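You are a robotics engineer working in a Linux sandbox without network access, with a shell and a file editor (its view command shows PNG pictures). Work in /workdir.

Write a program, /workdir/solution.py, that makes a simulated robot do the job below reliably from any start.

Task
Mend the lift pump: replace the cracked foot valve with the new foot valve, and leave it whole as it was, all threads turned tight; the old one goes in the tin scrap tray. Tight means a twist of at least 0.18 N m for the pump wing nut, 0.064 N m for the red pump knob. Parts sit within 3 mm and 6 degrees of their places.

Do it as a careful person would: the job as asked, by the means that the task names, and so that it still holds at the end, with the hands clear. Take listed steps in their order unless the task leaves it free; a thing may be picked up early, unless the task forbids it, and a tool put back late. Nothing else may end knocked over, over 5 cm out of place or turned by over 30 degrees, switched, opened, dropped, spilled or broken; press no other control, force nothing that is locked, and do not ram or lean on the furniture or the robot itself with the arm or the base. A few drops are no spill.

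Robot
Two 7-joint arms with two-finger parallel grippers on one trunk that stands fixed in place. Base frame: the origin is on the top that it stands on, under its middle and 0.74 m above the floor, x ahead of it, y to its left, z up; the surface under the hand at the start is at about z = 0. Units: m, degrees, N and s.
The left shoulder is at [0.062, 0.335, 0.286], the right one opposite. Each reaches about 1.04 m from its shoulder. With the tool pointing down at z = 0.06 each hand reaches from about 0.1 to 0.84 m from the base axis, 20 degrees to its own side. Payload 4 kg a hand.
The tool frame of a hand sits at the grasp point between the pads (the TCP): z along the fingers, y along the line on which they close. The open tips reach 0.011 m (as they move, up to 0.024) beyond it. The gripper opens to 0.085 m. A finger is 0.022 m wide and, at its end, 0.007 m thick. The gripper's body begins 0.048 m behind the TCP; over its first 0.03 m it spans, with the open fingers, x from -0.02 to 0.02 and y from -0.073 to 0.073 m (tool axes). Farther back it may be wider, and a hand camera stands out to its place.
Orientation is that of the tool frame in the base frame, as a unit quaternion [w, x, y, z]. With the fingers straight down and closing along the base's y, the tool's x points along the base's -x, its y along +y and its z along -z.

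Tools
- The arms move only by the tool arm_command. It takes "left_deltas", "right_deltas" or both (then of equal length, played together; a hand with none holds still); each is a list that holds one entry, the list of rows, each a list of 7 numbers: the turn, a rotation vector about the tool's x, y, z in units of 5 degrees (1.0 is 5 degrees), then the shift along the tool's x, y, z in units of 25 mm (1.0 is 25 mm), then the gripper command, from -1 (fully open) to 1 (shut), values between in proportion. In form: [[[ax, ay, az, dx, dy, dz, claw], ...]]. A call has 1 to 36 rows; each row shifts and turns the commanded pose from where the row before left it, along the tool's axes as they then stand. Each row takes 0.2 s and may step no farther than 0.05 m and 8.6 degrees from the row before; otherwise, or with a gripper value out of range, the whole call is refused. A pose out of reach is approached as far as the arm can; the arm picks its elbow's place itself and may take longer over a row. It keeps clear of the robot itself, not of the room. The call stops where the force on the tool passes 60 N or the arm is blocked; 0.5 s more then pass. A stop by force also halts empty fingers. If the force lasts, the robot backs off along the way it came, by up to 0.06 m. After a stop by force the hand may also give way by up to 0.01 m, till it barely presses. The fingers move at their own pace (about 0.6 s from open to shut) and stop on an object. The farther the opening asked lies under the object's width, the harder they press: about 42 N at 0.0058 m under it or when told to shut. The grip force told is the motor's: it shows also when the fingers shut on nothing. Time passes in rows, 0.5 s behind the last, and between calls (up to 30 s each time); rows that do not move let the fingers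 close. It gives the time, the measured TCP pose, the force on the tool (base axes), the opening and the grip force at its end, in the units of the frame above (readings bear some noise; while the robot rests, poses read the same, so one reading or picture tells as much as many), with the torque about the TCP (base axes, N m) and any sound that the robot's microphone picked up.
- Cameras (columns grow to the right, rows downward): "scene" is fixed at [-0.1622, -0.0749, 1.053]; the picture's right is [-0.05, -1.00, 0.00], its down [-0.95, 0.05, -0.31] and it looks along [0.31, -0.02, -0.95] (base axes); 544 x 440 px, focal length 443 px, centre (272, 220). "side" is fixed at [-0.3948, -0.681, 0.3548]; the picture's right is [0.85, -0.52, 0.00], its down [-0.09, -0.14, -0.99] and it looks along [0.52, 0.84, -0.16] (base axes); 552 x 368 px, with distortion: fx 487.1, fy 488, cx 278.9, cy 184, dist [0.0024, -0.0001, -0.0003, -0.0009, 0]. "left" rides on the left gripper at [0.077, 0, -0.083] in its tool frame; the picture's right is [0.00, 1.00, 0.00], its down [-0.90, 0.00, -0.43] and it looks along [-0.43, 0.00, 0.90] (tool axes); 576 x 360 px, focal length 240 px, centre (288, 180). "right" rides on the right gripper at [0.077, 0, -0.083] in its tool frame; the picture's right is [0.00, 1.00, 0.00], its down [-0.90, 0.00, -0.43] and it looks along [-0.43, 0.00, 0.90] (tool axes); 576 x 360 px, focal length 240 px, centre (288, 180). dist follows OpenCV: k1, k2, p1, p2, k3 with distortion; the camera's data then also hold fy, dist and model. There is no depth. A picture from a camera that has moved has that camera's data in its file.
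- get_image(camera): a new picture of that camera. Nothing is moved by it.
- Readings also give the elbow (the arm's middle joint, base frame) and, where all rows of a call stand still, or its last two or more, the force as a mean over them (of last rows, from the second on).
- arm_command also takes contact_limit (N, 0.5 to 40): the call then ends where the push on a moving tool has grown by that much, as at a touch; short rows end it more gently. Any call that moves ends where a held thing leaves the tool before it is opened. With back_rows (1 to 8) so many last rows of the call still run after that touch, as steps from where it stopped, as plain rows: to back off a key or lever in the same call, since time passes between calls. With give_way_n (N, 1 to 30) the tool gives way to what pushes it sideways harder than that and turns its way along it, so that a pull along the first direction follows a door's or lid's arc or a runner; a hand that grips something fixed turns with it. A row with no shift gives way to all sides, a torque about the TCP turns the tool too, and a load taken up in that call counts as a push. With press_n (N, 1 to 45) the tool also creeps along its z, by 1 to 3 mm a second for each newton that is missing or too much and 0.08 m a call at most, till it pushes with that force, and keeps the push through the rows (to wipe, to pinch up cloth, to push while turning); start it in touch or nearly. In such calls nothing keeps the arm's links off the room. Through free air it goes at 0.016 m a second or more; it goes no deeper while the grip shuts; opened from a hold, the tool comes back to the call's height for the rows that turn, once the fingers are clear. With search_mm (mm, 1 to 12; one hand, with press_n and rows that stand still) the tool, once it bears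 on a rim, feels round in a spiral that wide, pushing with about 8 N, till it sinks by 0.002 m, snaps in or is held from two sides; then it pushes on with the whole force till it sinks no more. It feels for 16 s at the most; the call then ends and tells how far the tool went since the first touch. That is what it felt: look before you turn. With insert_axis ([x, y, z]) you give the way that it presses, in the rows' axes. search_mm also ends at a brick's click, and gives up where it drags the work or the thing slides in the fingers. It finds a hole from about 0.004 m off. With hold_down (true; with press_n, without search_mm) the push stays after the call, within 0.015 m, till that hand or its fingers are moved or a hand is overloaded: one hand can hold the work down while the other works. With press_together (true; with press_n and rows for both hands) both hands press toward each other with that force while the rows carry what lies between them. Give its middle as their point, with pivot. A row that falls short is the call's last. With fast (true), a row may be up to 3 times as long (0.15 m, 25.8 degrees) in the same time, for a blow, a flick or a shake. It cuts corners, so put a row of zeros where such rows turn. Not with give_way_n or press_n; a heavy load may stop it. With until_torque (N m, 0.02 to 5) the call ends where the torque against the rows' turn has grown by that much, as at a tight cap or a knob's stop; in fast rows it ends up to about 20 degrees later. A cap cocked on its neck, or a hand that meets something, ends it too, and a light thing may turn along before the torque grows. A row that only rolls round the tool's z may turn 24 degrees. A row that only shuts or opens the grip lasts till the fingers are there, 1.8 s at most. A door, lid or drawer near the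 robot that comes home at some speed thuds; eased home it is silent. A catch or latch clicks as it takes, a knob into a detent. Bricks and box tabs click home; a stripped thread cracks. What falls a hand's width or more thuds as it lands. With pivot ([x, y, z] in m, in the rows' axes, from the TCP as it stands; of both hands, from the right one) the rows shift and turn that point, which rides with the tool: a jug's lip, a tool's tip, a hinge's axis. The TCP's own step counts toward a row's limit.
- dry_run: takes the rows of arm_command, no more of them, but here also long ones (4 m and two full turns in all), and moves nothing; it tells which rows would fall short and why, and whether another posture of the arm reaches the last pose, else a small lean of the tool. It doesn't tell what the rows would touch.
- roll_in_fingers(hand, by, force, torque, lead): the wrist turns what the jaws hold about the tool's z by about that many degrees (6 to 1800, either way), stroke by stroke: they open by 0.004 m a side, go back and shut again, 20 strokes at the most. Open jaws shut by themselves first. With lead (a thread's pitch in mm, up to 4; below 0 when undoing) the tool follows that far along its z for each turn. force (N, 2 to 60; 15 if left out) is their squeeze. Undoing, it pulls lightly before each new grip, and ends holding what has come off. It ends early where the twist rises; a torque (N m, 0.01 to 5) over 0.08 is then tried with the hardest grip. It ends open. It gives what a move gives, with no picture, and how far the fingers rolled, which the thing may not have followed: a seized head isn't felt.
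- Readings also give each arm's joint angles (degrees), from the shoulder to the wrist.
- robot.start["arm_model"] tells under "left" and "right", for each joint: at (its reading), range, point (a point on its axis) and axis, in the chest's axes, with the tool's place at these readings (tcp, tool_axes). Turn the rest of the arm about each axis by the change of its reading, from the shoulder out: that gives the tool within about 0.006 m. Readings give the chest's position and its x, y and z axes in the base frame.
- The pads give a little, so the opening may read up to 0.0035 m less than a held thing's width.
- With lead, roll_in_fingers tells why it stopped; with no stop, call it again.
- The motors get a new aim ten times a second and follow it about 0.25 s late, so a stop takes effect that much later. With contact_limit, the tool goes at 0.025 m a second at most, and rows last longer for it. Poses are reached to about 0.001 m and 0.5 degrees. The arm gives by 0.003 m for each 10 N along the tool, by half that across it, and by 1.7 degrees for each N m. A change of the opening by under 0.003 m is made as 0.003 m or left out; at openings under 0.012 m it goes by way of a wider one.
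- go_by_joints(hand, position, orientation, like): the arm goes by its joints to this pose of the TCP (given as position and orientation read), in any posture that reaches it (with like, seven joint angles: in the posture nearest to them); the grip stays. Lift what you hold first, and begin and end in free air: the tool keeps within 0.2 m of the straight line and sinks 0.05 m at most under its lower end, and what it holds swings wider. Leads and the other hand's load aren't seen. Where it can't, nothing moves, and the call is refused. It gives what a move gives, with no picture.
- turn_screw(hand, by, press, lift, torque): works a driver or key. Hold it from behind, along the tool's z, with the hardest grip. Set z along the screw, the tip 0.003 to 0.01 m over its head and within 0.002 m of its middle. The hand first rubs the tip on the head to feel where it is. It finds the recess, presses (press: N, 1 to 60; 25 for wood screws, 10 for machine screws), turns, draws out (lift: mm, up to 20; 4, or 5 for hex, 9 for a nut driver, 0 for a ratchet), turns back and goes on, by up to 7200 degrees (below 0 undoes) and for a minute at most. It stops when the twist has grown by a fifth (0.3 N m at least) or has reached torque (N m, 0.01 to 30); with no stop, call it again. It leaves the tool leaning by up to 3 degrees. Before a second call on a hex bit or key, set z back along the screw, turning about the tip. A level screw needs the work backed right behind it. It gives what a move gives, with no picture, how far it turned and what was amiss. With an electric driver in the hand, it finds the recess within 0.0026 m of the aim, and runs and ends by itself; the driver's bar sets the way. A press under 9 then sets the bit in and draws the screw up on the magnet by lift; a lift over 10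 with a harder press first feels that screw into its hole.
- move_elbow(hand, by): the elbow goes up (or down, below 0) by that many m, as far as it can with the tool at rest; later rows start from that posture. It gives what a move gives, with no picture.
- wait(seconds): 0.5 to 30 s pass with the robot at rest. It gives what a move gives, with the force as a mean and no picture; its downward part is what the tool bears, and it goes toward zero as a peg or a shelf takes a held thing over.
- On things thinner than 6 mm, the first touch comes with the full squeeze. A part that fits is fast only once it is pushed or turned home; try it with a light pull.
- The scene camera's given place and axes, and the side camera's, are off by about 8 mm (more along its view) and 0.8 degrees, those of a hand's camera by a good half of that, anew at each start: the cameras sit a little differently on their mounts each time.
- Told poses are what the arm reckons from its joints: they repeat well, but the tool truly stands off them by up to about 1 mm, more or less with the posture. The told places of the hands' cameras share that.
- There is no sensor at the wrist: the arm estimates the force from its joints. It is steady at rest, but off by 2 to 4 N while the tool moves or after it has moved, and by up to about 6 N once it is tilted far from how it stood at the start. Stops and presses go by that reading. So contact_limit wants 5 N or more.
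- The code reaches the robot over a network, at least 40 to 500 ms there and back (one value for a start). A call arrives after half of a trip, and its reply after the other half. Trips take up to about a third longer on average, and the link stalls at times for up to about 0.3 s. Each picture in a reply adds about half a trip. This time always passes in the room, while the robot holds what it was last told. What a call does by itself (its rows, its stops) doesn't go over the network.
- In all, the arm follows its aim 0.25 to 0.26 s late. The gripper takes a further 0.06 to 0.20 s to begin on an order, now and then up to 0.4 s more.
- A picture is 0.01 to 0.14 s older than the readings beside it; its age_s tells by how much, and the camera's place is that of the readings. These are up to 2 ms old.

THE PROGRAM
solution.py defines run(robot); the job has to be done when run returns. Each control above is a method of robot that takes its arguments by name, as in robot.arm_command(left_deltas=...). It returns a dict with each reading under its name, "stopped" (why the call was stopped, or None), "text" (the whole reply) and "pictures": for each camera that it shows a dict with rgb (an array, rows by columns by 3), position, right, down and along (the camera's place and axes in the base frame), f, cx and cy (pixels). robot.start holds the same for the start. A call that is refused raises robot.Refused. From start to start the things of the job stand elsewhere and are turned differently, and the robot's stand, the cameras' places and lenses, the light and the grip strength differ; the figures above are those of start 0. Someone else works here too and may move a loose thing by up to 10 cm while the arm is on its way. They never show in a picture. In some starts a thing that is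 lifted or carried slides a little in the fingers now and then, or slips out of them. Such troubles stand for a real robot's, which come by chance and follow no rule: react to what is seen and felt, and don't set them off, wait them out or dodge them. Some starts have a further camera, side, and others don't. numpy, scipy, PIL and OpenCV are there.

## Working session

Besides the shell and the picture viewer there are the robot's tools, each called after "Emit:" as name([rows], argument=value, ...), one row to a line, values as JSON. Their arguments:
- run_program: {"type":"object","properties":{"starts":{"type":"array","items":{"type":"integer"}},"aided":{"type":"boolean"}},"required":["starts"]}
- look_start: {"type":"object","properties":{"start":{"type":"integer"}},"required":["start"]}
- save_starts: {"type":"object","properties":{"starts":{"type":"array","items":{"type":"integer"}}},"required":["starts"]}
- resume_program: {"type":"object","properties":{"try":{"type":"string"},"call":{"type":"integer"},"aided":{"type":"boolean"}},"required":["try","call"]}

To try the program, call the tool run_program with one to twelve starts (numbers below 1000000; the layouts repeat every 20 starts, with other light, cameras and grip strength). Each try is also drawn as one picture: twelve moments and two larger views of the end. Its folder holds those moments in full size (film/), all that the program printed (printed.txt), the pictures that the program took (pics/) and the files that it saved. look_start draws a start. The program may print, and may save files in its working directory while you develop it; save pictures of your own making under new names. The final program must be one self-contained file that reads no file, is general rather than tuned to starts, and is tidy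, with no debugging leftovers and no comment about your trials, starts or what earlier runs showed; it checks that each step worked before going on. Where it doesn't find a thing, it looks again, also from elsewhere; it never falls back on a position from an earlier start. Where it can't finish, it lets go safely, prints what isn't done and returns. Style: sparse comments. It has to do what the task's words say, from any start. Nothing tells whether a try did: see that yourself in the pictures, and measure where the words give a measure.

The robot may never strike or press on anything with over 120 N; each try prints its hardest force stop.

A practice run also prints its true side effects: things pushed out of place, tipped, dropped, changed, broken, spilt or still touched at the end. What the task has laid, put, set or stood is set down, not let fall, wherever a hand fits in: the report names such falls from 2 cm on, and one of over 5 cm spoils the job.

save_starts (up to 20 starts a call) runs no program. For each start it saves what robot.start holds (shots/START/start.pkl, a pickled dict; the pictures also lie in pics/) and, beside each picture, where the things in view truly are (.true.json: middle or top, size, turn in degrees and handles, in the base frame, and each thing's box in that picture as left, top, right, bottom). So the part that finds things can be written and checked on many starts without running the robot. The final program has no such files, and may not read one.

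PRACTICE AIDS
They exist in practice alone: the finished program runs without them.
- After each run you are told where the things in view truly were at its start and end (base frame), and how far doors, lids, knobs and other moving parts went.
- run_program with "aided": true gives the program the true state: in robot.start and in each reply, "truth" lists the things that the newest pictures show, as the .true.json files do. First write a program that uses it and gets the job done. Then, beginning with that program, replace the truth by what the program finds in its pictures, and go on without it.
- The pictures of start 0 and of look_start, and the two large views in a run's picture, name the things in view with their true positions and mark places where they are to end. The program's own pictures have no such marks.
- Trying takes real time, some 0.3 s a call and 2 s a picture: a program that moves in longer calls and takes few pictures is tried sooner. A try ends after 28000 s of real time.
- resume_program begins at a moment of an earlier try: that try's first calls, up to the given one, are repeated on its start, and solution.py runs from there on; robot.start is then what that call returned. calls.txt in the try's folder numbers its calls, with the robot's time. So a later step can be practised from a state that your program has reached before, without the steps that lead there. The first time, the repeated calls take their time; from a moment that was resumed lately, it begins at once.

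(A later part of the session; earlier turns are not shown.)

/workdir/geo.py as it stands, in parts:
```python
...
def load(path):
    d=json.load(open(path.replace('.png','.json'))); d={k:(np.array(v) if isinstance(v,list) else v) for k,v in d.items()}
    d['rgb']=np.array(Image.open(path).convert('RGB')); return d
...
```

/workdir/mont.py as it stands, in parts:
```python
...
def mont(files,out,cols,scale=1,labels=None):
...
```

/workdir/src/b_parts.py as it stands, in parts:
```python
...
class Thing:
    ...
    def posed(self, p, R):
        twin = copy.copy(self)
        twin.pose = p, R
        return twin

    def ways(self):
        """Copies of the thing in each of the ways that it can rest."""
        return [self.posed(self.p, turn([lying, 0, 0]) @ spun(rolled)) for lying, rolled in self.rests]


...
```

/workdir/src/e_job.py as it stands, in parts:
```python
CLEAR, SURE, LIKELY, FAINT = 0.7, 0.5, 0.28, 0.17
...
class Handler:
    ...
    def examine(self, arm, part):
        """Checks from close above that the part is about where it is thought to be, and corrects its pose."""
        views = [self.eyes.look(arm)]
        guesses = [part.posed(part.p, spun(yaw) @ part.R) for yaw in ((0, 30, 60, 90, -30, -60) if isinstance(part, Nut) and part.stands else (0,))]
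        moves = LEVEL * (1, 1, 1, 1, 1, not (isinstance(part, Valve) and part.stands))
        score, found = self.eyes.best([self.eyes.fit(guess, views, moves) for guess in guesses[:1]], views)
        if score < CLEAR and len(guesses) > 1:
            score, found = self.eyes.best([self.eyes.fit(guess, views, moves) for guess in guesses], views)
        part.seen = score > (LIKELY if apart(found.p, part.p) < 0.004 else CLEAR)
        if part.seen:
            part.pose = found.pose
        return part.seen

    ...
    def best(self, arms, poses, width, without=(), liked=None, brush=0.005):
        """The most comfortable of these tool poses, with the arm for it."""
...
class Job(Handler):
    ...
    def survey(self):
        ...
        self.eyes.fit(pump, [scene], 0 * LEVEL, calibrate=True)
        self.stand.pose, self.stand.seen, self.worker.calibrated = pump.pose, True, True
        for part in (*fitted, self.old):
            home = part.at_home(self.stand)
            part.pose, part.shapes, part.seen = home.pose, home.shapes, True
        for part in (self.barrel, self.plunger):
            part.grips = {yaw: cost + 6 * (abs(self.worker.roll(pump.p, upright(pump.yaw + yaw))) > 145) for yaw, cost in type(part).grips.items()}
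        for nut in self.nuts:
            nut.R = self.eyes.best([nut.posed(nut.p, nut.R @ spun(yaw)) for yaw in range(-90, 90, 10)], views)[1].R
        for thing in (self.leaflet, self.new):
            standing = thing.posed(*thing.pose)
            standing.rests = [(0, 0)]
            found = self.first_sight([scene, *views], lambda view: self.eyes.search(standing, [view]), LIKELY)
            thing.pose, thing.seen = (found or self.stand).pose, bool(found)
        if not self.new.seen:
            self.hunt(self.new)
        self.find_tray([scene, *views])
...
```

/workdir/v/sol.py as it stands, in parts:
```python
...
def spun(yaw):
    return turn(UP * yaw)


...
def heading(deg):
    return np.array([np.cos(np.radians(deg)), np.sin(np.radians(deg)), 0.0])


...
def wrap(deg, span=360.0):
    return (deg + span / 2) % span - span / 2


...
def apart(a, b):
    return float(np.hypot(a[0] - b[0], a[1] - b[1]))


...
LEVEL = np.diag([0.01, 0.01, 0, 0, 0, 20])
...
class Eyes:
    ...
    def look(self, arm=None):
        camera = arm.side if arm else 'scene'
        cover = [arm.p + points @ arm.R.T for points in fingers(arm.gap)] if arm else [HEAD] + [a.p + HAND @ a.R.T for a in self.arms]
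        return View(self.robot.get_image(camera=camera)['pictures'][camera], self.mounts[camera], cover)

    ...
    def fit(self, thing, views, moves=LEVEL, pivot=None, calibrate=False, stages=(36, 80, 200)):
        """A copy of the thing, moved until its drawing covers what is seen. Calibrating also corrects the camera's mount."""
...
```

```bash
cd /workdir && cat src/z_dev.py; cat mont.py; cat lg.sh nl.sh; cat summ.py; head -c 1500 runs/062_start276/calls.txt
```

```text
import base64, pickle, time, traceback
SNAP = None
HOOK = None
LOG = open('log.txt', 'w')


class Spy:
    def __init__(s, robot):
        s.r, s.n, s.t, s.truth, s.shots, s.job, s.snaps, s.tag = robot, 0, 0, None, [], None, {}, ''
        s.start, s.Refused, s.last = robot.start, robot.Refused, {}

    def __getattr__(s, name):
        def f(**k):
            try:
                r = getattr(s.r, name)(**k)
            except s.Refused as e:
                s.n += 1
                log('REFUSED', name, str(e)[:300])
                raise
            s.n += 1
            s.t, s.reply = r.get('time_s', s.t), r if 'right_position' in r else getattr(s, 'reply', None)
            if name == 'get_image':
                s.truth, pic = r.get('truth'), dict(r['pictures'][k['camera']])
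                pic['png'] = cv2.imencode('.png', pic.pop('rgb')[..., ::-1])[1]
                arm = next((a for a in s.job.arms if a.side == k['camera']), None)
                for o in s.truth or []:
                    if 'centre' in o and 'nut' not in o['name']:
                        old = s.last.get(o['name'])
                        if old and apart(old['centre'], o['centre']) > 0.006 and abs(old['centre'][2] - o['centre'][2]) < 0.03 and max(old['foot_top_z'][0], o['foot_top_z'][0]) < 0.002:
                            log('MOVED?', o['name'], old['centre'], old['yaw'], old['tilt'], o['centre'], o['yaw'], o['tilt'])
                        s.last[o['name']] = o
                s.shots.append(dict(n=s.n, tag=s.tag, side=k['camera'], pic=pic, truth=s.truth, state=state(s.job), t=s.t,
                                    p=arm and arm.p, R=arm and arm.R, gap=arm and arm.gap))
            elif r.get('stopped'):
                log('   stop:', r['stopped'][:150])
            if name == 'dry_run' and any('short' in key for key in r):
                log('   dry:', r['text'][:300].replace('\n', ' '))
            heard = re.search(r'(?i)(sound|heard|microphone)[^\n]*', r.get('text', '')) if name != 'get_image' else None
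            for line in re.findall(r'[^\n]*(?:leant|leans on|struck)[^\n]*', r.get('text', '')):
                log('   LEANT:', line[:100])
            press = re.search(r'hardest press[^\n]*', r.get('text', ''))
            if press and press.group(0) != s.last.get('press'):
                s.last['press'] = press.group(0)
                log('   LEANT:', press.group(0))
            if heard:
                log('   sound:', heard.group(0)[:100])
            return r
        return f


def log(*a):
    print(SPY.n, '%.0fs' % SPY.t, *a, file=LOG, flush=True)


def state(job):
    keep = lambda o, skip: {k: v for k, v in o.__dict__.items() if k not in skip}
    return pickle.dumps(dict(things=[keep(t, ()) for t in job.room.things], arms=[dict(keep(a, ('robot', 'load')), load=a.load and a.load.name) for a in job.arms],
                             mounts=job.eyes.mounts, worker=job.worker and job.worker.side, active=job.active and job.active.side))


def restore(job, blob):
    S = pickle.loads(blob)
    for t, d in zip(job.room.things, S['things']):
        t.__dict__.update(d)
    for a, d in zip(job.arms, S['arms']):
        a.__dict__.update(d, load=next((t for t in job.room.things if t.name == d['load']), None))
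    by = {a.side: a for a in job.arms}
    job.eyes.mounts.update(S['mounts'])
    job.worker, job.active = by.get(S['worker']), by.get(S['active'])


def off(thing):
    key = {'pump': 'pump cover', 'scrap tray': 'tin scrap tray', 'cracked valve': 'cracked', 'new valve': 'new foot', 'barrel': 'barrel',
           'plunger': 'pump plunger', 'leaflet': 'leaflet'}.get(thing.name, 'wing nut')
    me = '%s %s y%.0f t%.0f' % (thing.name, np.round(thing.p * 1000, 1), thing.yaw, tilt(thing.R))
    c = [o for o in SPY.truth or [] if key in o['name'] and 'centre' in o]
    if not c:
        return me
    o = min(c, key=lambda o: np.linalg.norm(o['centre'] - thing.p))
    mid = thing.p + thing.R @ {'barrel': (0, -0.0195, 0.045), 'plunger': (0, 0, 0.067), 'wing nut': (0, 0, 0.011), 'cracked': (0, 0, 0.011), 'new foot': (0, 0, 0.011),
                               'pump plunger': (0, 0, 0.067), 'pump cover': (0, 0, 0.142), 'tin scrap tray': (0, 0, 0.012), 'leaflet': (0, 0, 0.133)}[key]
    yaw = next((q['yaw'] for q in SPY.truth if 'cover' in q['name']), o['yaw']) if thing.name == 'plunger' else o['yaw']
    return me + ' ERR %s dy%.1f (true y%.0f t%.0f)' % (np.round((mid - o['centre']) * 1000, 1), wrap(thing.yaw - yaw, 180), yaw, o['tilt'])


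def traced(cls, name):
    inner = getattr(cls, name)

    def outer(self, *a, **k):
        part = next((x for x in a if isinstance(x, Thing)), None) or next((x.load for x in a if isinstance(x, Arm)), None)
        SPY.tag, t0 = name + ' ' + (part.name if part else ''), time.process_time()
        try:
            r = inner(self, *a, **k)
        except Exception as e:
            log(name, 'RAISED', type(e).__name__, e)
            raise
        arm = self.active
        log(name, '->', round(float(r), 4) if isinstance(r, (bool, float, np.bool_)) else '', off(part) if part else '',
            '| %s g%.1f F%s' % (arm.side[0], arm.gap * 1000, np.round(arm.force).astype(int)) if arm else '', 'cpu%.1f' % (time.process_time() - t0))
        if name == 'survey':
            for t in (self.stand, self.tray, self.leaflet, self.new, *self.nuts):
                log('  ', off(t), t.seen)
            log('   mounts', {k: np.round(m * [1e3, 1e3, 1e3, 1, 1, 1], 1).tolist() for k, m in self.eyes.mounts.items()})
        if HOOK:
            HOOK(self, name, part)
        return r
    outer.__name__ = name
    setattr(cls, name, outer)


for name in ('survey', 'hunt', 'study', 'examine', 'grip', 'check_grip', 'lower', 'release', 'stand_up', 'recover', 'find_tray', 'pull', 'insert',
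             'cover_is_down', 'press_cover', 'start_thread', 'fasten', 'spin_down', 'push_wing'):
    traced(Job, name)
_best, _tray, _attempt = Eyes.best, Eyes.tray, Job.attempt


def best(self, things, views):
    r = _best(self, things, views)
    if r[1]:
        log('     match %.2f of %d %s' % (r[0], len(things), r[1].name))
    return r


def tray(self, *a):
    r = _tray(self, *a)
    log('     tray %.2f' % r[0], r[1] and np.round(r[1][0] * 1000))
    return r


def attempt(self, step, *args):
    SPY.k += 1
    if SNAP and SPY.k < SNAP[0]:
        return
    log('== step', SPY.k, step.__name__, *[a.name for a in args])
    SPY.snaps[SPY.k] = SPY.n, state(self)
    return _attempt(self, step, *args)


Eyes.best, Eyes.tray, Job.attempt = best, tray, attempt
SHOOT = False


def felt(self, nut, push, way, wing):
    arm, stud, W = self.worker, self.home(nut), spun(wing)
    F, T = np.array(arm.force), np.array(SPY.reply[arm.side + '_ft_torque'])
    tips, yaw = (arm.p + TIP * arm.R[:, 2] - stud) @ W * 1000, ''
    if SHOOT:
        SPY.tag = 'felt'
        self.eyes.look(arm)
        o = [o for o in SPY.truth if 'wing nut' in o['name'] and apart(o['centre'], stud) < 0.01]
        yaw = o and 'true %.0f (pump %.0f)' % (wrap(o[0]['yaw'] - wing, 180), wrap(o[0]['yaw'] - self.stand.yaw, 180))
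    log('   felt push %.1f way %.1f lag %s F%s twist %.2f tips %s' % (push, way * 1000, np.round((arm.p - arm.aim) @ W * 1000, 1), np.round(F @ W, 1), (T + np.cross(arm.p - stud, F))[2], np.round(tips, 1)), yaw)


Job.felt = felt


def run(robot):
    global SPY
    SPY = Spy(robot)
    SPY.k = -1
    if SNAP:
        SPY.n, SPY.start = SNAP[1], SNAP[3]
    SPY.job = job = Job(SPY)
    if SNAP:
        restore(job, base64.b64decode(SNAP[2]))
    try:
        job.run()
    except Exception:
        log(traceback.format_exc())
        print(traceback.format_exc()[-600:])
    finally:
        pickle.dump(SPY.shots, open('shots.pkl', 'wb'))
        pickle.dump(SPY.snaps, open('snaps.pkl', 'wb'))
import sys
from PIL import Image, ImageDraw
def mont(files,out,cols,scale=1,labels=None):
    ims=[Image.open(f).convert('RGB') if isinstance(f,str) else f for f in files]
    ims=[i.resize((int(i.width*scale),int(i.height*scale)),Image.LANCZOS) for i in ims]
    w=max(i.width for i in ims);h=max(i.height for i in ims)
    rows=(len(ims)+cols-1)//cols
    M=Image.new('RGB',(w*cols,h*rows))
    for k,i in enumerate(ims):
        M.paste(i,((k%cols)*w,(k//cols)*h))
        ImageDraw.Draw(M).text(((k%cols)*w+3,(k//cols)*h+3),str(labels[k]) if labels else str(k),fill=(255,255,0))
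    M.save(out)
if __name__=='__main__':
    mont(sys.argv[4:],sys.argv[1],int(sys.argv[2]),float(sys.argv[3]),[f.split('/')[-1] for f in sys.argv[4:]])
#!/bin/bash
# lg.sh RUN [from [to]]
awk -v a=${2:-0} -v b=${3:-99999} '($1+0>=a && $1+0<=b) || $1!~/^[0-9]+$/' runs/$1/log.txt | sed 's/ wing nut//; s/cpu0\.[0-9]//; s/  */ /g; s/stopped in //; s/the force on the tool changed by as much as was asked.*/touch/; s/; the commanded pose.*//; s/ hand)/)/; s/ -> / /' | cut -c1-${W:-170}
#!/bin/bash
W=170 ./lg.sh $1 | grep -E "TOPPLED|TRIAL|examine|grip|lower|stop:|RAISED|stand_up|MOVED|release" | grep -vE "start_thread|fasten|release|row 1 .*touch" | awk '/TOPPLED/{f=1} f' | sed 's/first //; s/ERR \[[^]]*\]//; s/dy[-0-9.]*//; s/cpu.*//; s/  */ /g' | grep -vE "examine 1.0.* t0 .true y[-0-9]* t0"
import pickle, json, glob
for s in range(20):
    d=pickle.load(open(f'shots/{s}/start.pkl','rb'))
    T={}
    for f in glob.glob(f'shots/{s}/pics/*.true.json'):
        for o in json.load(open(f))['things']:
            if 'centre' in o: T[o['name']]=o
    g=lambda n:(T[n]['centre'][:2],T[n]['yaw']) if n in T else None
    print(s,len(d['pictures']),'pump',g('pump cover'),T['pump cover']['centre'][2],'valve',g('new foot valve'),'tray',g('tin scrap tray'),'leaf',g('leaflet'),[n for n in T if n not in ('pump cover','new foot valve','tin scrap tray','leaflet','pump barrel','pump plunger','white rod guide','pump wing nut','red pump knob')], d['arm_model']['left']['point'][0], d['arm_model']['right']['point'][0])
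1 0.1 s dry_run
2 5.9 s arm_command
3 6.1 s dry_run
4 11.9 s arm_command
5 12.1 s get_image
6 13.0 s dry_run
7 14.1 s arm_command
8 19.6 s go_by_joints
9 19.8 s dry_run
10 24.9 s arm_command
11 25.1 s get_image
12 25.4 s dry_run
13 29.0 s arm_command
14 29.2 s get_image
15 29.5 s dry_run
16 33.0 s arm_command
17 33.2 s get_image
18 37.9 s dry_run
19 41.4 s arm_command
20 41.6 s get_image
21 42.1 s dry_run
22 45.9 s arm_command
23 46.8 s arm_command
24 48.2 s arm_command
25 56.1 s arm_command
26 64.0 s arm_command
27 70.1 s arm_command
28 71.0 s arm_command
29 72.9 s arm_command
30 73.1 s get_image
31 74.1 s arm_command
32 76.8 s arm_command
33 78.1 s arm_command
34 81.2 s arm_command
35 82.1 s arm_command
36 83.2 s arm_command
37 83.5 s dry_run
38 87.5 s arm_command
39 87.7 s get_image
40 88.7 s arm_command
41 90.9 s arm_command
42 92.7 s arm_command
43 93.8 s arm_command
44 94.0 s get_image
45 94.3 s dry_run
46 96.8 s arm_command
47 97.8 s arm_command
48 99.1 s arm_command
49 107.0 s arm_command
50 114.9 s arm_command
51 121.0 s arm_command
52 121.9 s arm_command
53 123.8 s arm_command
54 124.0 s get_image
55 125.0 s arm_command
56 127.8 s arm_command
57 128.9 s arm_command
58 131.6 s arm_command
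59 132.5 s arm_command
60 133.6 s arm_command
61 133.9 s dry_run
62 137.8 s arm_command
63 137.9 s get_image
64 139.0 s arm_command
65 141.2 s arm_command
66 143.0 s arm_command
67 144.1 s arm_command
68 144.3 s get_image
69 144.7 s dry_run
70 148.0 s arm_command
71 148.2 s get_imag
```

```bash
cd /workdir && P=runs/062_start276/pics; python3 mont.py v/276a.png 3 0.85 $P/119_right.png $P/125_right.png $P/129_right.png $P/173_right.png $P/178_right.png $P/182_right.png $P/185_right.png $P/194_right.png $P/199_right.png $P/202_right.png $P/211_right.png $P/214_right.png $P/220_right.png $P/232_right.png $P/240_right.png; grep -n get_image runs/062_start276/calls.txt | awk '{printf "%s@%s ", $1,$2}'; cat runs/062_start276/pics/182_right.json | head -30
```

```text
5:5@12.1 11:11@25.1 14:14@29.2 17:17@33.2 20:20@41.6 30:30@73.1 39:39@87.7 44:44@94.0 54:54@124.0 63:63@137.9 68:68@144.3 71:71@148.2 79:79@159.4 84:84@165.3 87:87@170.7 95:95@183.4 100:100@189.3 103:103@194.6 111:111@205.3 116:116@212.7 119:119@219.0 127:127@232.6 132:132@238.5 135:135@241.2 143:143@251.2 148:148@256.4 151:151@260.9 154:154@264.2 162:162@277.0 167:167@283.1 170:170@288.5 178:178@299.4 181:181@303.4 186:186@308.8 197:197@325.9 205:205@337.8 215:215@356.5 231:231@407.3 245:245@426.4 248:248@430.3 256:256@441.7 265:265@452.2 281:281@503.1 295:295@519.6 {"position": [0.3874, -0.1381, 0.2263], "right": [0.9608, -0.2773, -0.0044], "down": [-0.2486, -0.8684, 0.429], "along": [-0.1228, -0.4111, -0.9033], "f": 240.5, "cx": 288.0, "cy": 180.0, "age_s": 0.043}
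```

View /workdir/v/276a.png

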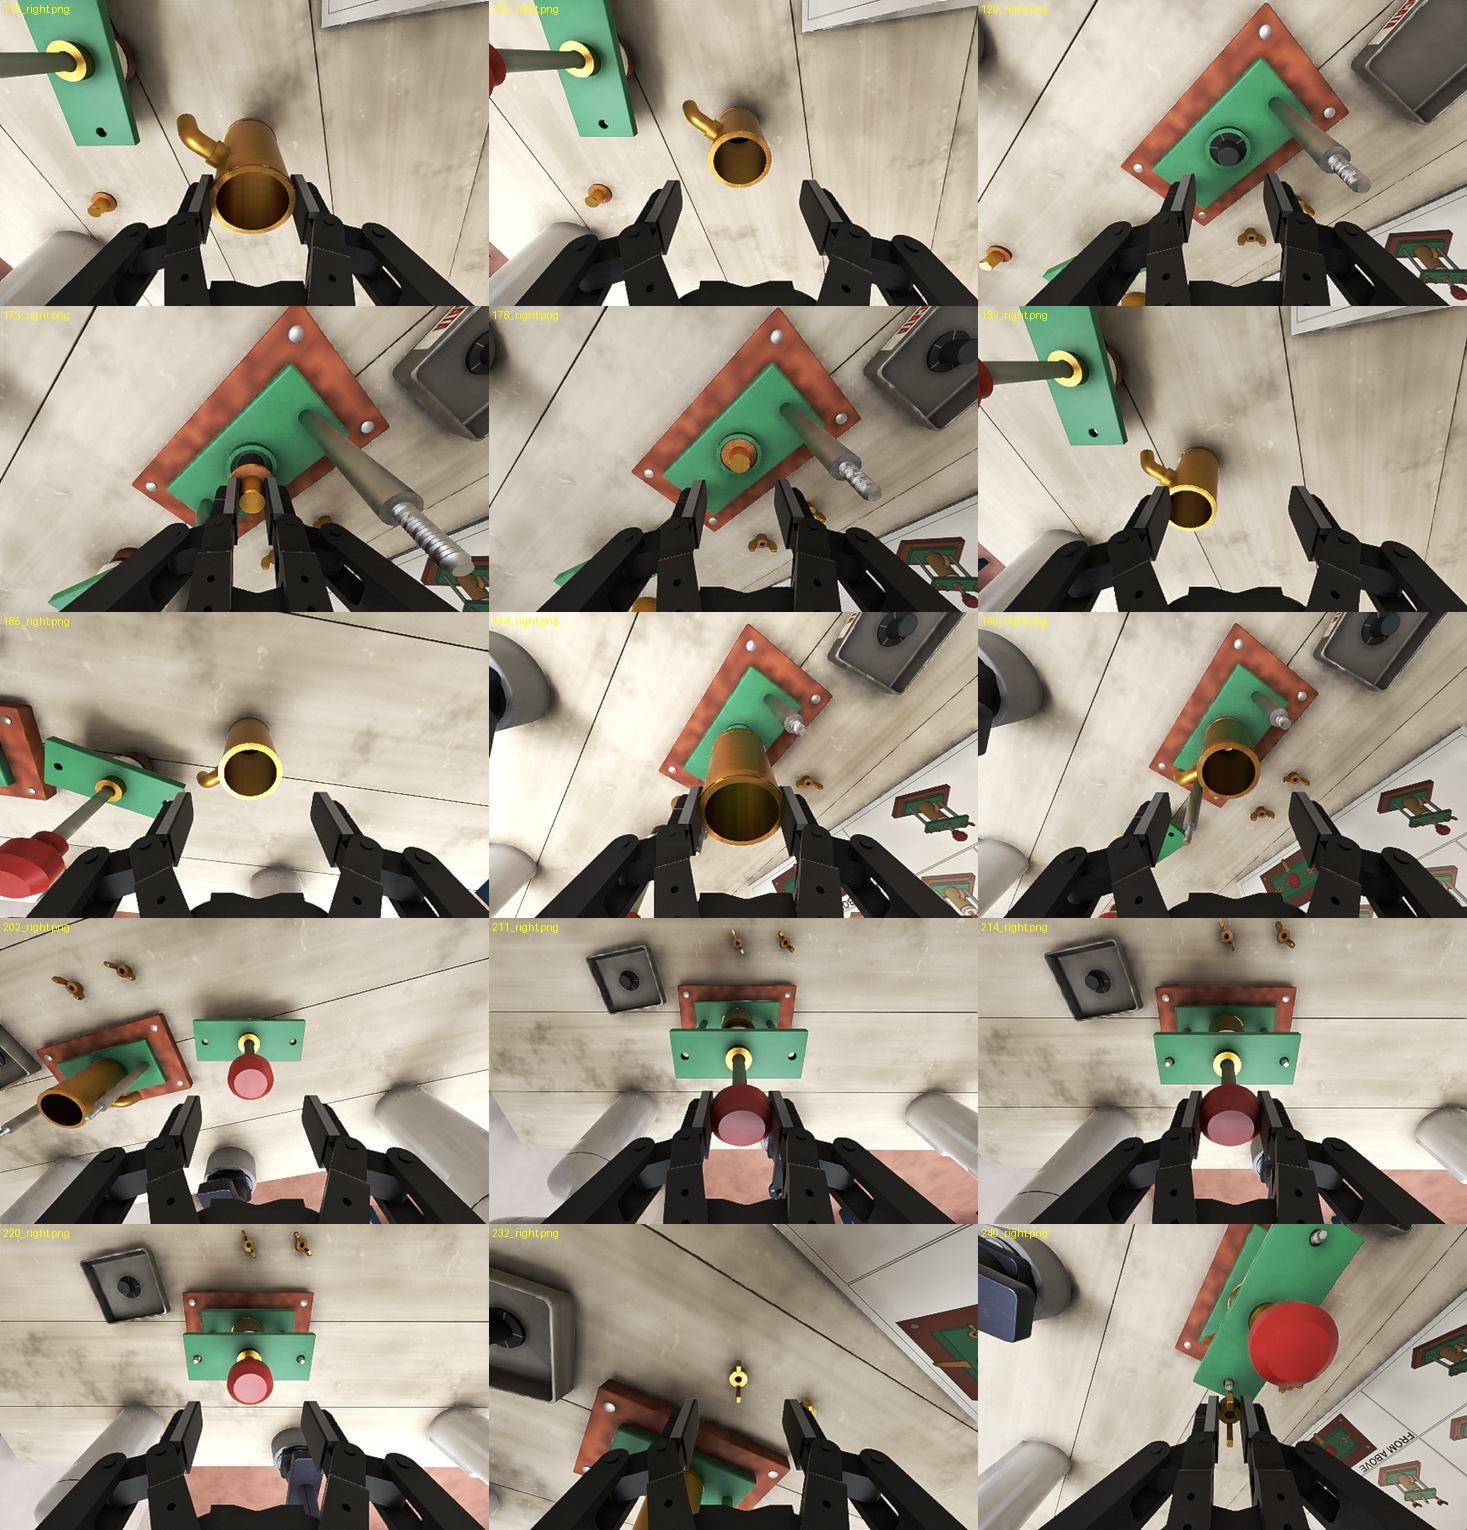

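```bash
cd /workdir && cat shotlib.py; echo ------; cat t64.py; echo ------; cat t65.py; echo; ls runs/*/shots.pkl | wc -l; ls runs/*/shots.pkl | tail -30; nproc; free -g | head -2
```

```text
import pickle, cv2, numpy as np, glob
def load(run):
    S=pickle.load(open('runs/%s/shots.pkl'%run,'rb'))
    for s in S:
        s['pic']['rgb']=cv2.imdecode(s['pic'].pop('png'),1)[...,::-1].copy()
        for k in ('position','right','down','along'): s['pic'][k]=np.array(s['pic'][k],float)
    return S
if __name__=='__main__':
    import sys
    from mont import mont
    from PIL import Image
    S=load(sys.argv[1]); sel=eval(sys.argv[2]) if len(sys.argv)>2 else range(len(S))
    sel=[i%len(S) for i in sel]
    mont([Image.fromarray(S[i]['pic']['rgb']) for i in sel],'v/s.png',int(sys.argv[3]) if len(sys.argv)>3 else 4,float(sys.argv[4]) if len(sys.argv)>4 else .75,['%d %s'%(i,S[i]['tag']) for i in sel])
------
import mock, traceback, numpy as np, sys
S=mock.S
np.set_printoptions(precision=3,suppress=True)
_n=mock.Mock.note
def note(s,t):
    if ('hit' in t or 'reach' in t) and not any(n.startswith(t) for n in s.notes):
        a=s.A['right' if t.split()[1][0]=='r' else 'left']; x=''
        th={'pump':s.stand,'leaflet':s.leaf,'body':None,**{o.name:o for o in s.O}}.get(t.split()[-1],0)
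        if th!=0:
            B=S.Blocks(th.bulk() if th else S.BODY); lv,ab,_=B.gaps(a['p'],a['R'],[a['gap']],a['hold']); G=np.maximum(lv,ab); i=G.min(1).argmin(); x='ball %d g%.0f top %.3f at %s'%(i,G.min()*1000,B.top[G[i].argmin()],th and th.p)
        print(t,round(s.t),[f.name for f in traceback.extract_stack()[-11:-3]],a['p'],np.round(S.yaw_lean(a['R']@S.DOWN)[0]),round(S.tilt(a['R']@S.DOWN)),a['gap'],x,file=sys.stderr)
    _n(s,t)
mock.Mock.note=note
from multiprocessing import Pool
with Pool(2) as P: P.map(mock.one,[(int(a[:-1]),a[-1],False) for a in sys.argv[1:]],1)
------
import mock, numpy as np, sys, cv2
S=mock.S
np.set_printoptions(precision=3,suppress=True)
m=mock.Mock(int(sys.argv[1]),sys.argv[2])
_s,_st=S.Eyes.search,S.Handler.study
ims=[]
def search(self,thing,views,*a):
    r=_s(self,thing,views,*a)
    if thing.name=='barrel': print('search',round(r[0],2),r[1] and (r[1].p,round(S.tilt(r[1].R))),'eye',views[0].told[0]); ims.append(cv2.resize(m.last,(384,240)))
    return r
def study(self,*a):
    r=_st(self,*a); print('study',round(r[0],2),r[1].p); return r
S.Eyes.search,S.Handler.study=search,study
S.run(m); print([(o.name,o.p,round(S.tilt(o.R)),round(o.yaw)) for o in m.O], m.leaf.p)
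ims=(ims+[0*ims[0]]*12)[:12]; cv2.imwrite('v/a.png',np.vstack([np.hstack(ims[k:k+3]) for k in range(0,12,3)])[...,::-1])

125
runs/050_start18/shots.pkl
runs/050_start19/shots.pkl
runs/050_start2/shots.pkl
runs/050_start3/shots.pkl
runs/050_start5/shots.pkl
runs/051_start13/shots.pkl
runs/052_start10/shots.pkl
runs/052_start13/shots.pkl
runs/052_start2/shots.pkl
runs/052_start3/shots.pkl
runs/053_start2/shots.pkl
runs/054_start13/shots.pkl
runs/055_start10/shots.pkl
runs/055_start13/shots.pkl
runs/055_start2/shots.pkl
runs/055_start3/shots.pkl
runs/056_start13/shots.pkl
runs/056_start17/shots.pkl
runs/056_start2/shots.pkl
runs/056_start5/shots.pkl
runs/058_start1/shots.pkl
runs/058_start10/shots.pkl
runs/058_start11/shots.pkl
runs/058_start13/shots.pkl
runs/058_start15/shots.pkl
runs/058_start18/shots.pkl
runs/058_start2/shots.pkl
runs/058_start5/shots.pkl
runs/059_start11/shots.pkl
runs/060_start18/shots.pkl
2
               total        used        free      shared  buff/cache   available
Mem:               3           0           3           0           0           3
```

View /workdir/runs/062_start286/film.png

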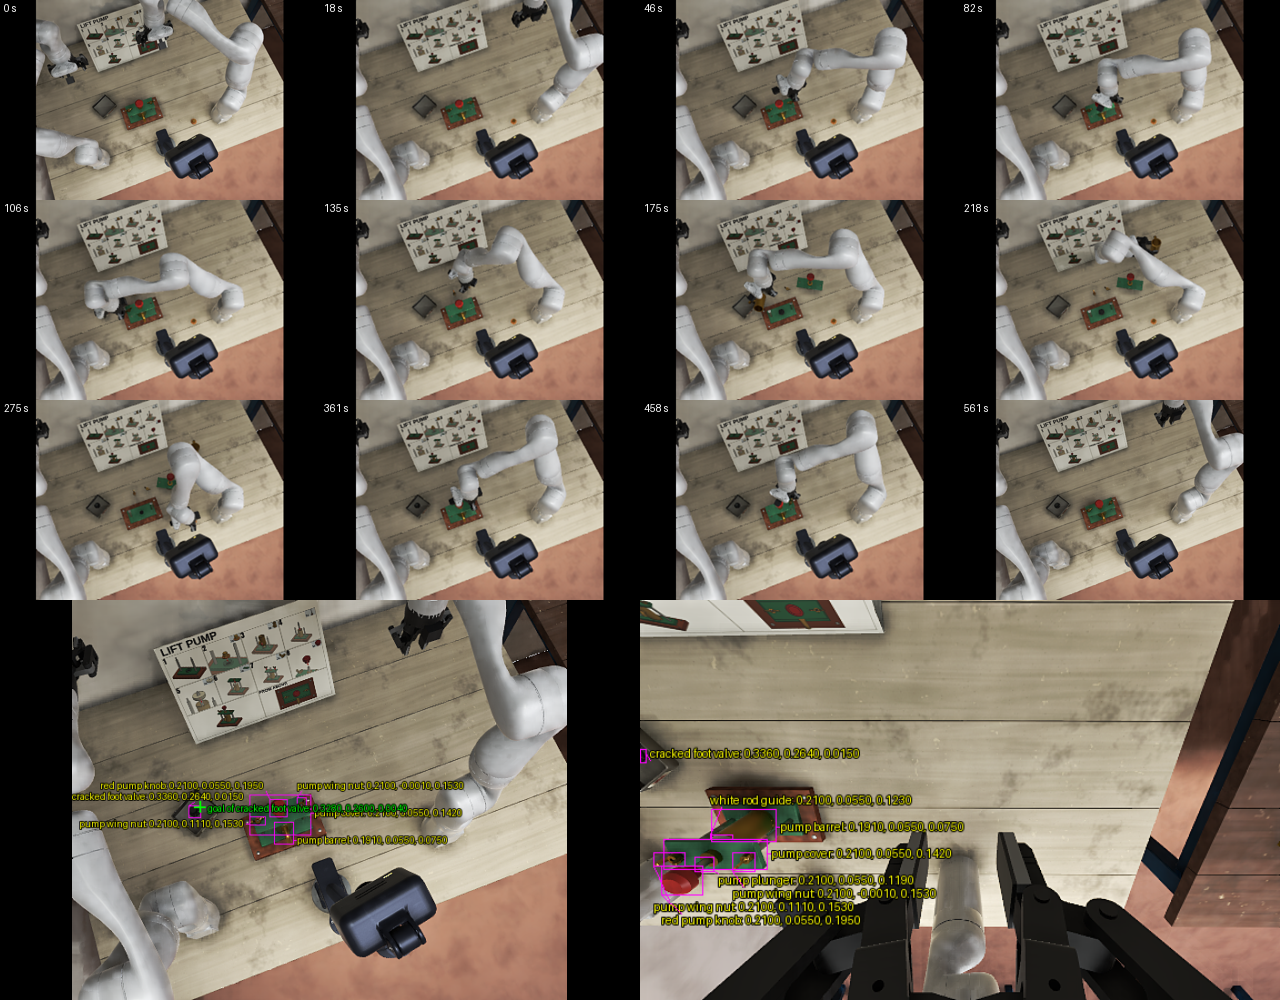

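```bash
cd /workdir && P=runs/062_start286/pics; ls $P/*.png | xargs -n1 basename | tr '\n' ' '; echo; grep get_image runs/062_start286/calls.txt | awk '{printf "%s@%s ", $1,$2}'; python3 - <<'E'
import glob
from mont import mont
f=[x for x in sorted(glob.glob('runs/062_start286/pics/*.png')) if 100<int(x.split('/')[-1][:3])<185][:12]
mont(f,'v/286a.png',3,0.8,[x.split('/')[-1] for x in f])
E
```

```text
000_left.png 000_right.png 000_scene.png 000_side.png 007_scene.png 015_right.png 018_right.png 022_right.png 026_right.png 040_right.png 051_right.png 057_right.png 072_right.png 083_right.png 088_right.png 092_right.png 101_right.png 106_right.png 110_right.png 124_right.png 128_right.png 131_right.png 134_right.png 138_right.png 145_right.png 152_right.png 161_right.png 165_right.png 168_right.png 171_right.png 175_right.png 183_right.png 186_right.png 192_right.png 195_right.png 204_right.png 209_right.png 212_right.png 221_right.png 226_right.png 229_right.png 238_right.png 246_right.png 249_right.png 258_right.png 261_right.png 266_right.png 278_right.png 287_right.png 294_right.png 303_right.png 321_right.png 335_right.png 338_right.png 347_right.png 356_right.png 375_right.png 389_right.png 
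5@11.4 11@24.1 14@28.4 17@32.1 20@42.3 30@72.5 39@86.5 44@92.4 54@122.3 63@135.5 68@140.7 71@144.0 79@155.0 84@160.2 87@165.7 100@182.4 103@185.1 106@189.1 109@193.1 112@198.7 118@206.9 124@217.9 133@228.7 136@231.1 139@235.1 142@239.3 145@247.0 153@257.0 156@258.9 161@265.7 164@270.8 172@281.5 177@286.7 180@288.6 188@297.8 193@302.2 196@307.2 204@320.5 211@329.7 214@335.1 222@345.2 225@349.5 230@355.1 241@372.1 249@383.4 256@392.2 265@402.2 281@450.9 294@467.6 297@471.4 305@481.8 314@491.0 331@541.2 345@555.9 
```

View /workdir/v/286a.png

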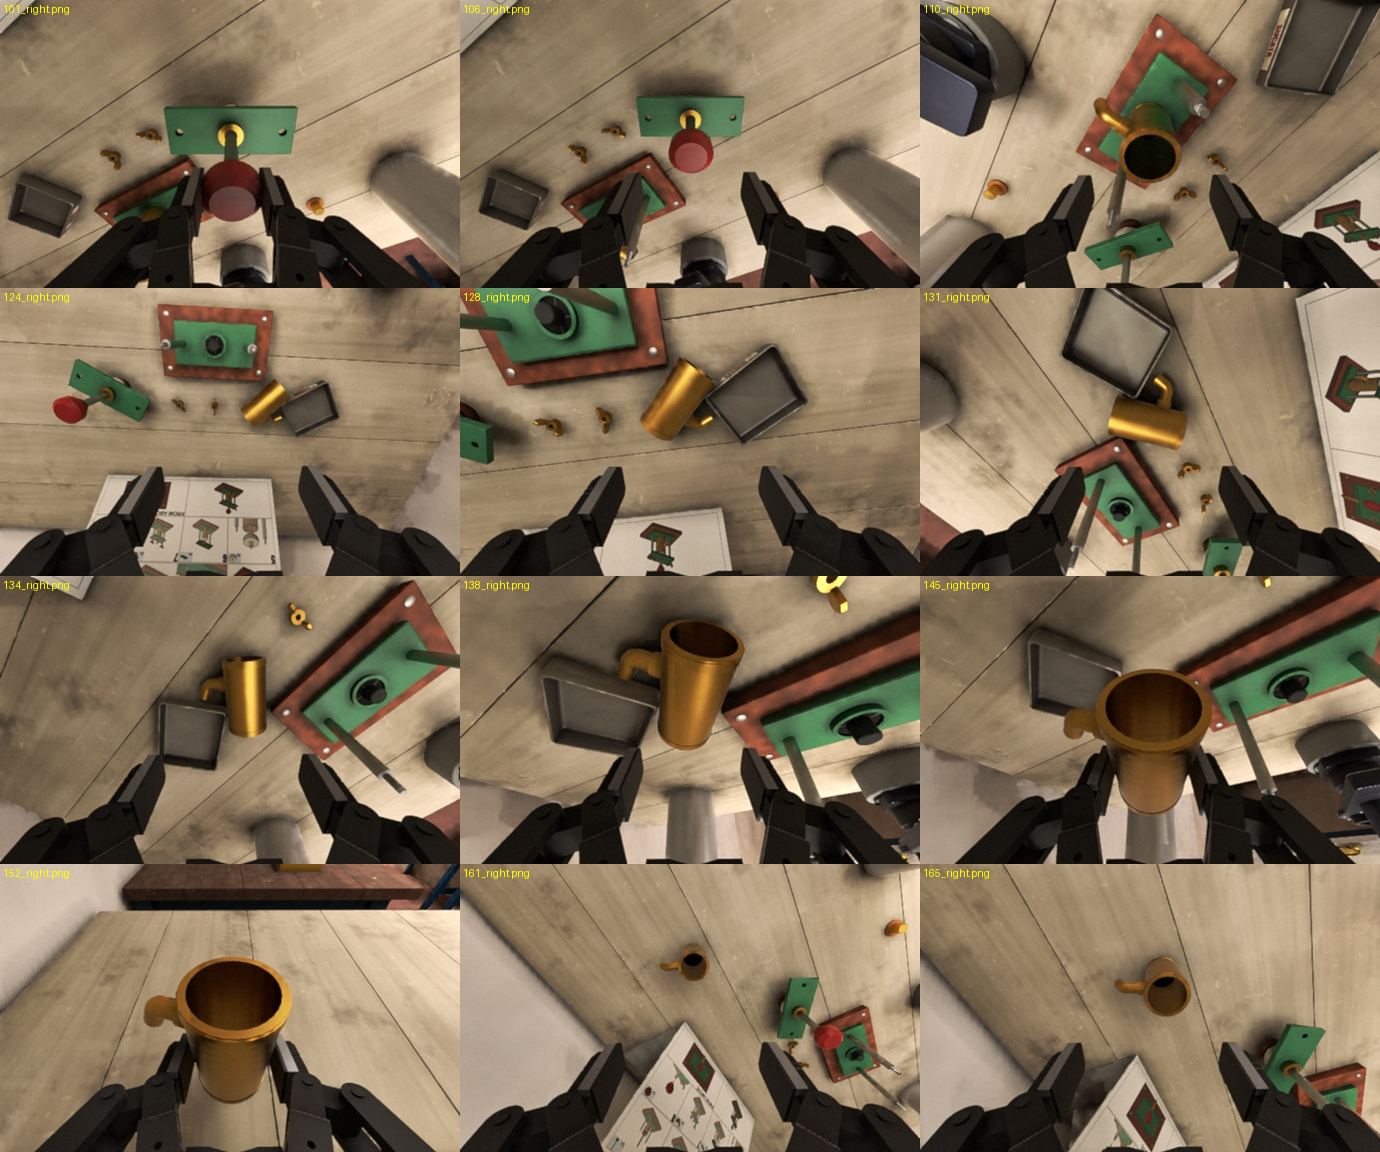

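```bash
cd /workdir && cat > t66.py <<'E'
"""collect examine-barrel / examine-plunger shots"""
import pickle, glob, numpy as np
out=[]
for f in sorted(glob.glob('runs/*/shots.pkl')):
    try: S=pickle.load(open(f,'rb'))
    except Exception as e: print(f,e); continue
    for s in S:
        if s['tag'] in('examine barrel','examine plunger','check_grip barrel') and s['truth'] and 'state' in s:
            s['run']=f.split('/')[1]; out.append(s)
from collections import Counter
print(Counter(s['tag'] for s in out)); print(Counter(s['run'][:3] for s in out))
pickle.dump(out,open('ex_shots.pkl','wb'))
s=out[-1]; print(pickle.loads(s['state'])['things'][4].keys()); print([o for o in s['truth'] if 'barrel' in o['name']])
E
python3 t66.py; ls -la ex_shots.pkl; sed -n 1,40p mock.py
```

```text
Counter({'examine barrel': 398, 'examine plunger': 397, 'check_grip barrel': 236})
Counter({'049': 127, '048': 117, '031': 107, '058': 106, '050': 95, '034': 92, '039': 63, '030': 54, '042': 50, '059': 47, '035': 43, '037': 40, '032': 35, '047': 35, '026': 15, '060': 5})
dict_keys(['name', 'shapes', 'p', 'R', 'seen', 'home', 'stood', 'grips', 'missed', 'held'])
[{'name': 'pump barrel', 'centre': [0.191, 0.055, 0.075], 'size': [0.05, 0.088, 0.09], 'yaw': -91.0, 'tilt': 0, 'foot_top_z': [0.03, 0.12]}]
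-rw-r--r-- 1 agent agent 351060572 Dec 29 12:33 ex_shots.pkl
import sys, json, pickle, numpy as np, io, contextlib, time, traceback, types, cv2
from scipy.spatial.transform import Rotation as Rot
S=types.ModuleType('S'); exec(compile(''.join(open('src/%s.py'%n).read() for n in('a_base','b_parts','c_eyes','d_room','e_job')),'v/sol.py','exec'),S.__dict__)
open('v/sol.py','w').write(''.join(open('src/%s.py'%n).read() for n in('a_base','b_parts','c_eyes','d_room','e_job')))
def layout(s):
    T={}
    for cam in ('scene','side','left','right'):
        for o in json.load(open('shots/%d/pics/000_%s.true.json'%(s,cam)))['things']:
            T.setdefault(o['name'],o); o.setdefault('centre',o.get('top'))
    return T
COL=[(50,105,70),(125,45,40),(170,125,45),(22,22,22),(130,123,108),(70,68,64),(215,210,190)]
class Refused(Exception): pass
class Mock:
    Refused=Refused
    def __init__(s,n,trouble=''):
        s.start=pickle.load(open('shots/%d/start.pkl'%(n%20),'rb')); L=layout(n%20); s.t=0; s.notes=[]; s.pics=s.calls=0; s.rng=np.random.default_rng(n); s.trouble=trouble; s.ev=[]
        s.A={k:dict(p=np.array(s.start[k+'_position']),R=S.DOWN.copy(),w=.085,gap=.085,hold=None,F=np.zeros(3)) for k in('left','right')}
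        s.stand,s.tray,s.leaf=S.Stand(),S.Tray(),S.Leaflet()
        for t,nm in((s.stand,'pump cover'),(s.tray,'tin scrap tray'),(s.leaf,'leaflet')): t.pose=S.at(L[nm]['centre'],0),S.spun(L[nm]['yaw'])
        s.O=[t.at_home(s.stand) for t in(S.Nut('n1',.056),S.Nut('n2',-.056),S.Plunger(),S.Barrel(),S.Valve('old',S.BLACK),S.Valve('new',S.BRASS))]
        s.O[5].p=S.at(L['new foot valve']['centre'],0); s.mount={k:s.rng.normal(0,1,6)*[.003,.003,.008,.3,.3,.3] for k in('scene','left','right')}
        s.grips=0; s.drop=s.rng.integers(1,13) if 'd' in trouble else 0; s.move=s.rng.integers(5,12) if 'm' in trouble else -1; s.fuse=None
        s.start.update(s.rep())
    def chosen(s,h):
        if {'barrel':'B','plunger':'P'}.get(h.name,'-') not in s.trouble or getattr(s,'did',0): return False
        s.did=1; return True
    def note(s,t):
        if not any(n.split(' t')[0]==t for n in s.notes): s.notes.append(t+' t%.0f'%s.t)
    def rep(s,why=None):
        r=dict(stopped=why,time_s=s.t,text=''); s.calls+=1
        for k,a in s.A.items():
            x,y,z,w=Rot.from_matrix(a['R']).as_quat(); sg=1 if k=='right' else -1
            j7=S.wrap(180+sg*(S.yaw_lean(a['R']@S.DOWN)[0]-S.bearing(a['p']-np.array([.062,-.335*sg,0]))))
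            r.update({k+'_position':list(a['p']),k+'_orientation':[w,x,y,z],k+'_wrist_force':list(a['F']),k+'_finger_gap':a['gap'],k+'_joint angles':[0]*6+[j7],k+'_elbow':[0,0,1]})
        return r
    def reach(s,k):
        a=s.A[k]; d=np.linalg.norm(a['p']-.3095*a['R'][:,2]-np.array([.062,.335 if k=='left' else -.335,.286]))
        if not .243<d<.73: s.note('reach %s'%k)
    def hit(s,k):
        a=s.A[k]; tip=a['p']+a['R'][:,2]*.024
```

```bash
cd /workdir && cp -r src old/src_062 && python3 - <<'E'
s=open('src/e_job.py').read()
old=s[s.index("        views = [self.eyes.look(arm)]\n        guesses = [part.posed(part.p, spun(yaw)"):s.index("        part.seen = score > (LIKELY if apart(found.p, part.p) < 0.004 else CLEAR)")]
new='''        views = [self.eyes.look(arm)]
        moves = LEVEL * (1, 1, 1, 1, 1, not (isinstance(part, Valve) and part.stands))
        score, found = self.eyes.best([self.eyes.fit(part, views, moves)], views)
        guesses = []
        if part.stands and isinstance(part, Nut) and score < CLEAR:
            guesses = part.turned_round((30, 60, 90, -30, -60))
        elif part.stands and isinstance(part, Barrel):  # its round body fits wherever the spout points
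            guesses = [self.eyes.best(found.turned_round(range(0, 360, 10)), views)[1]]
        score, found = self.eyes.best([found] + [self.eyes.fit(guess, views, moves) for guess in guesses], views)
'''
s=s.replace(old,new)
s=s.replace("self.eyes.best([nut.posed(nut.p, nut.R @ spun(yaw)) for yaw in range(-90, 90, 10)], views)[1].R","self.eyes.best(nut.turned_round(range(-90, 90, 10)), views)[1].R")
open('src/e_job.py','w').write(s)
s=open('src/b_parts.py').read()
s=s.replace('''    def ways(self):
        """Copies of the thing in each''','''    def turned_round(self, yaws):
        return [self.posed(self.p, spun(yaw) @ self.R) for yaw in yaws]

    def ways(self):
        """Copies of the thing in each''',1)
open('src/b_parts.py','w').write(s)
E
cat > t67.py <<'E'
import sys, pickle, types, cv2, numpy as np, time
from multiprocessing import Pool
def mod(d):
    S=types.ModuleType('S'); exec(compile(''.join(open('%s/%s.py'%(d,n)).read() for n in('a_base','b_parts','c_eyes','d_room','e_job')),d,'exec'),S.__dict__); return S
OLD,NEW=mod('old/src_062'),mod('src')
cv2.setNumThreads(1)
SH=[s for s in pickle.load(open('ex_shots.pkl','rb')) if s['tag']=='examine barrel']
st={s+key:v for s in('left','right') for key,v in(('_orientation',[1,0,0,0]),('_position',[0,0,0]),('_wrist_force',[0,0,0]),('_finger_gap',0),('_joint angles',[0]*7),('_elbow',[0,0,0]))}; st['stopped']=None
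class Rob:
    start=st
    def __init__(s,sh):
        s.pic=dict(sh['pic']); s.pic['rgb']=cv2.imdecode(s.pic.pop('png'),1)[...,::-1].copy()
    def get_image(s,camera): return {'pictures':{camera:s.pic}}
def job_of(S,sh):
    job=S.Job(Rob(sh)); B=pickle.loads(sh['state'])
    for t,d in zip(job.room.things,B['things']):
        t.__dict__.update({k:v for k,v in d.items() if k in('p','R','seen','held') or k=='shapes' and t.name=='plunger'})
    arm=next(a for a in job.arms if a.side==sh['side']); arm.p,arm.R,arm.gap=sh['p'],sh['R'],sh['gap']
    job.eyes.mounts.update(B['mounts']); return job,arm
def one(k):
    sh=SH[k]; o=[o for o in sh['truth'] if 'barrel' in o['name'] and 'centre' in o]
    if not o or o[0]['tilt']>3: return
    o=o[0]; rng=np.random.default_rng(k); out=dict(k=k,run=sh['run'],n=sh['n'])
    d=NEW.heading(rng.uniform(0,360))*rng.uniform(0,0.035); dy=rng.uniform(-100,100)
    for nm,S in(('old',OLD),('new',NEW)):
        for pert in(0,1):
            job,arm=job_of(S,sh); b=job.barrel
            if not b.stands: return
            tp=np.array(o['centre'])-S.spun(o['yaw'])@np.array([0,-0.0195,0.045])
            if S.apart(tp,b.p)>0.01: return
            if pert: b.pose=b.p+d,S.spun(dy)@b.R
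            t=time.process_time(); ok=job.examine(arm,b)
            out[nm,pert]=(bool(ok),S.wrap(b.yaw-o['yaw']),S.apart(b.p,tp)*1000,time.process_time()-t)
            out['rel']=S.wrap(arm.yaw-o['yaw']); out['home']=tp[2]>0.02
    return out
if __name__=='__main__':
    with Pool(2) as P: R=[r for r in P.map(one,range(len(SH)),4) if r]
    pickle.dump(R,open('t67.pkl','wb')); print(len(R))
    for key in(('old',0),('new',0),('old',1),('new',1)):
        A=np.array([r[key] for r in R],float); ok=A[:,0]>0; e=np.abs(A[ok,1])
        print(key,'seen',ok.sum(),'yaw err >3:',(e>3).sum(),'>6:',(e>6).sum(),'>20:',(e>20).sum(),'med %.1f p95 %.1f'%(np.median(e),np.percentile(e,95)),'pos p95 %.1f'%np.percentile(A[ok,2],95),'cpu %.2f'%A[:,3].mean())
    for r in R:
        if any(r[k][0] and abs(r[k][1])>3.5 for k in(('new',0),('new',1))): print(r['k'],r['run'],r['n'],'rel %.0f'%r['rel'],r['home'],[np.round(r[k][:3],1).tolist() for k in(('old',0),('new',0),('new',1))])
E
time python3 t67.py
```

```text
336
('old', 0) seen 336 yaw err >3: 3 >6: 3 >20: 3 med 0.6 p95 1.5 pos p95 2.1 cpu 0.09
('new', 0) seen 336 yaw err >3: 0 >6: 0 >20: 0 med 0.6 p95 1.4 pos p95 2.1 cpu 0.32
('old', 1) seen 195 yaw err >3: 92 >6: 92 >20: 92 med 1.2 p95 110.2 pos p95 2.2 cpu 0.11
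('new', 1) seen 311 yaw err >3: 0 >6: 0 >20: 0 med 0.6 p95 1.4 pos p95 2.1 cpu 0.34
real	2m35.601s
user	5m3.970s
sys	0m0.567s
```

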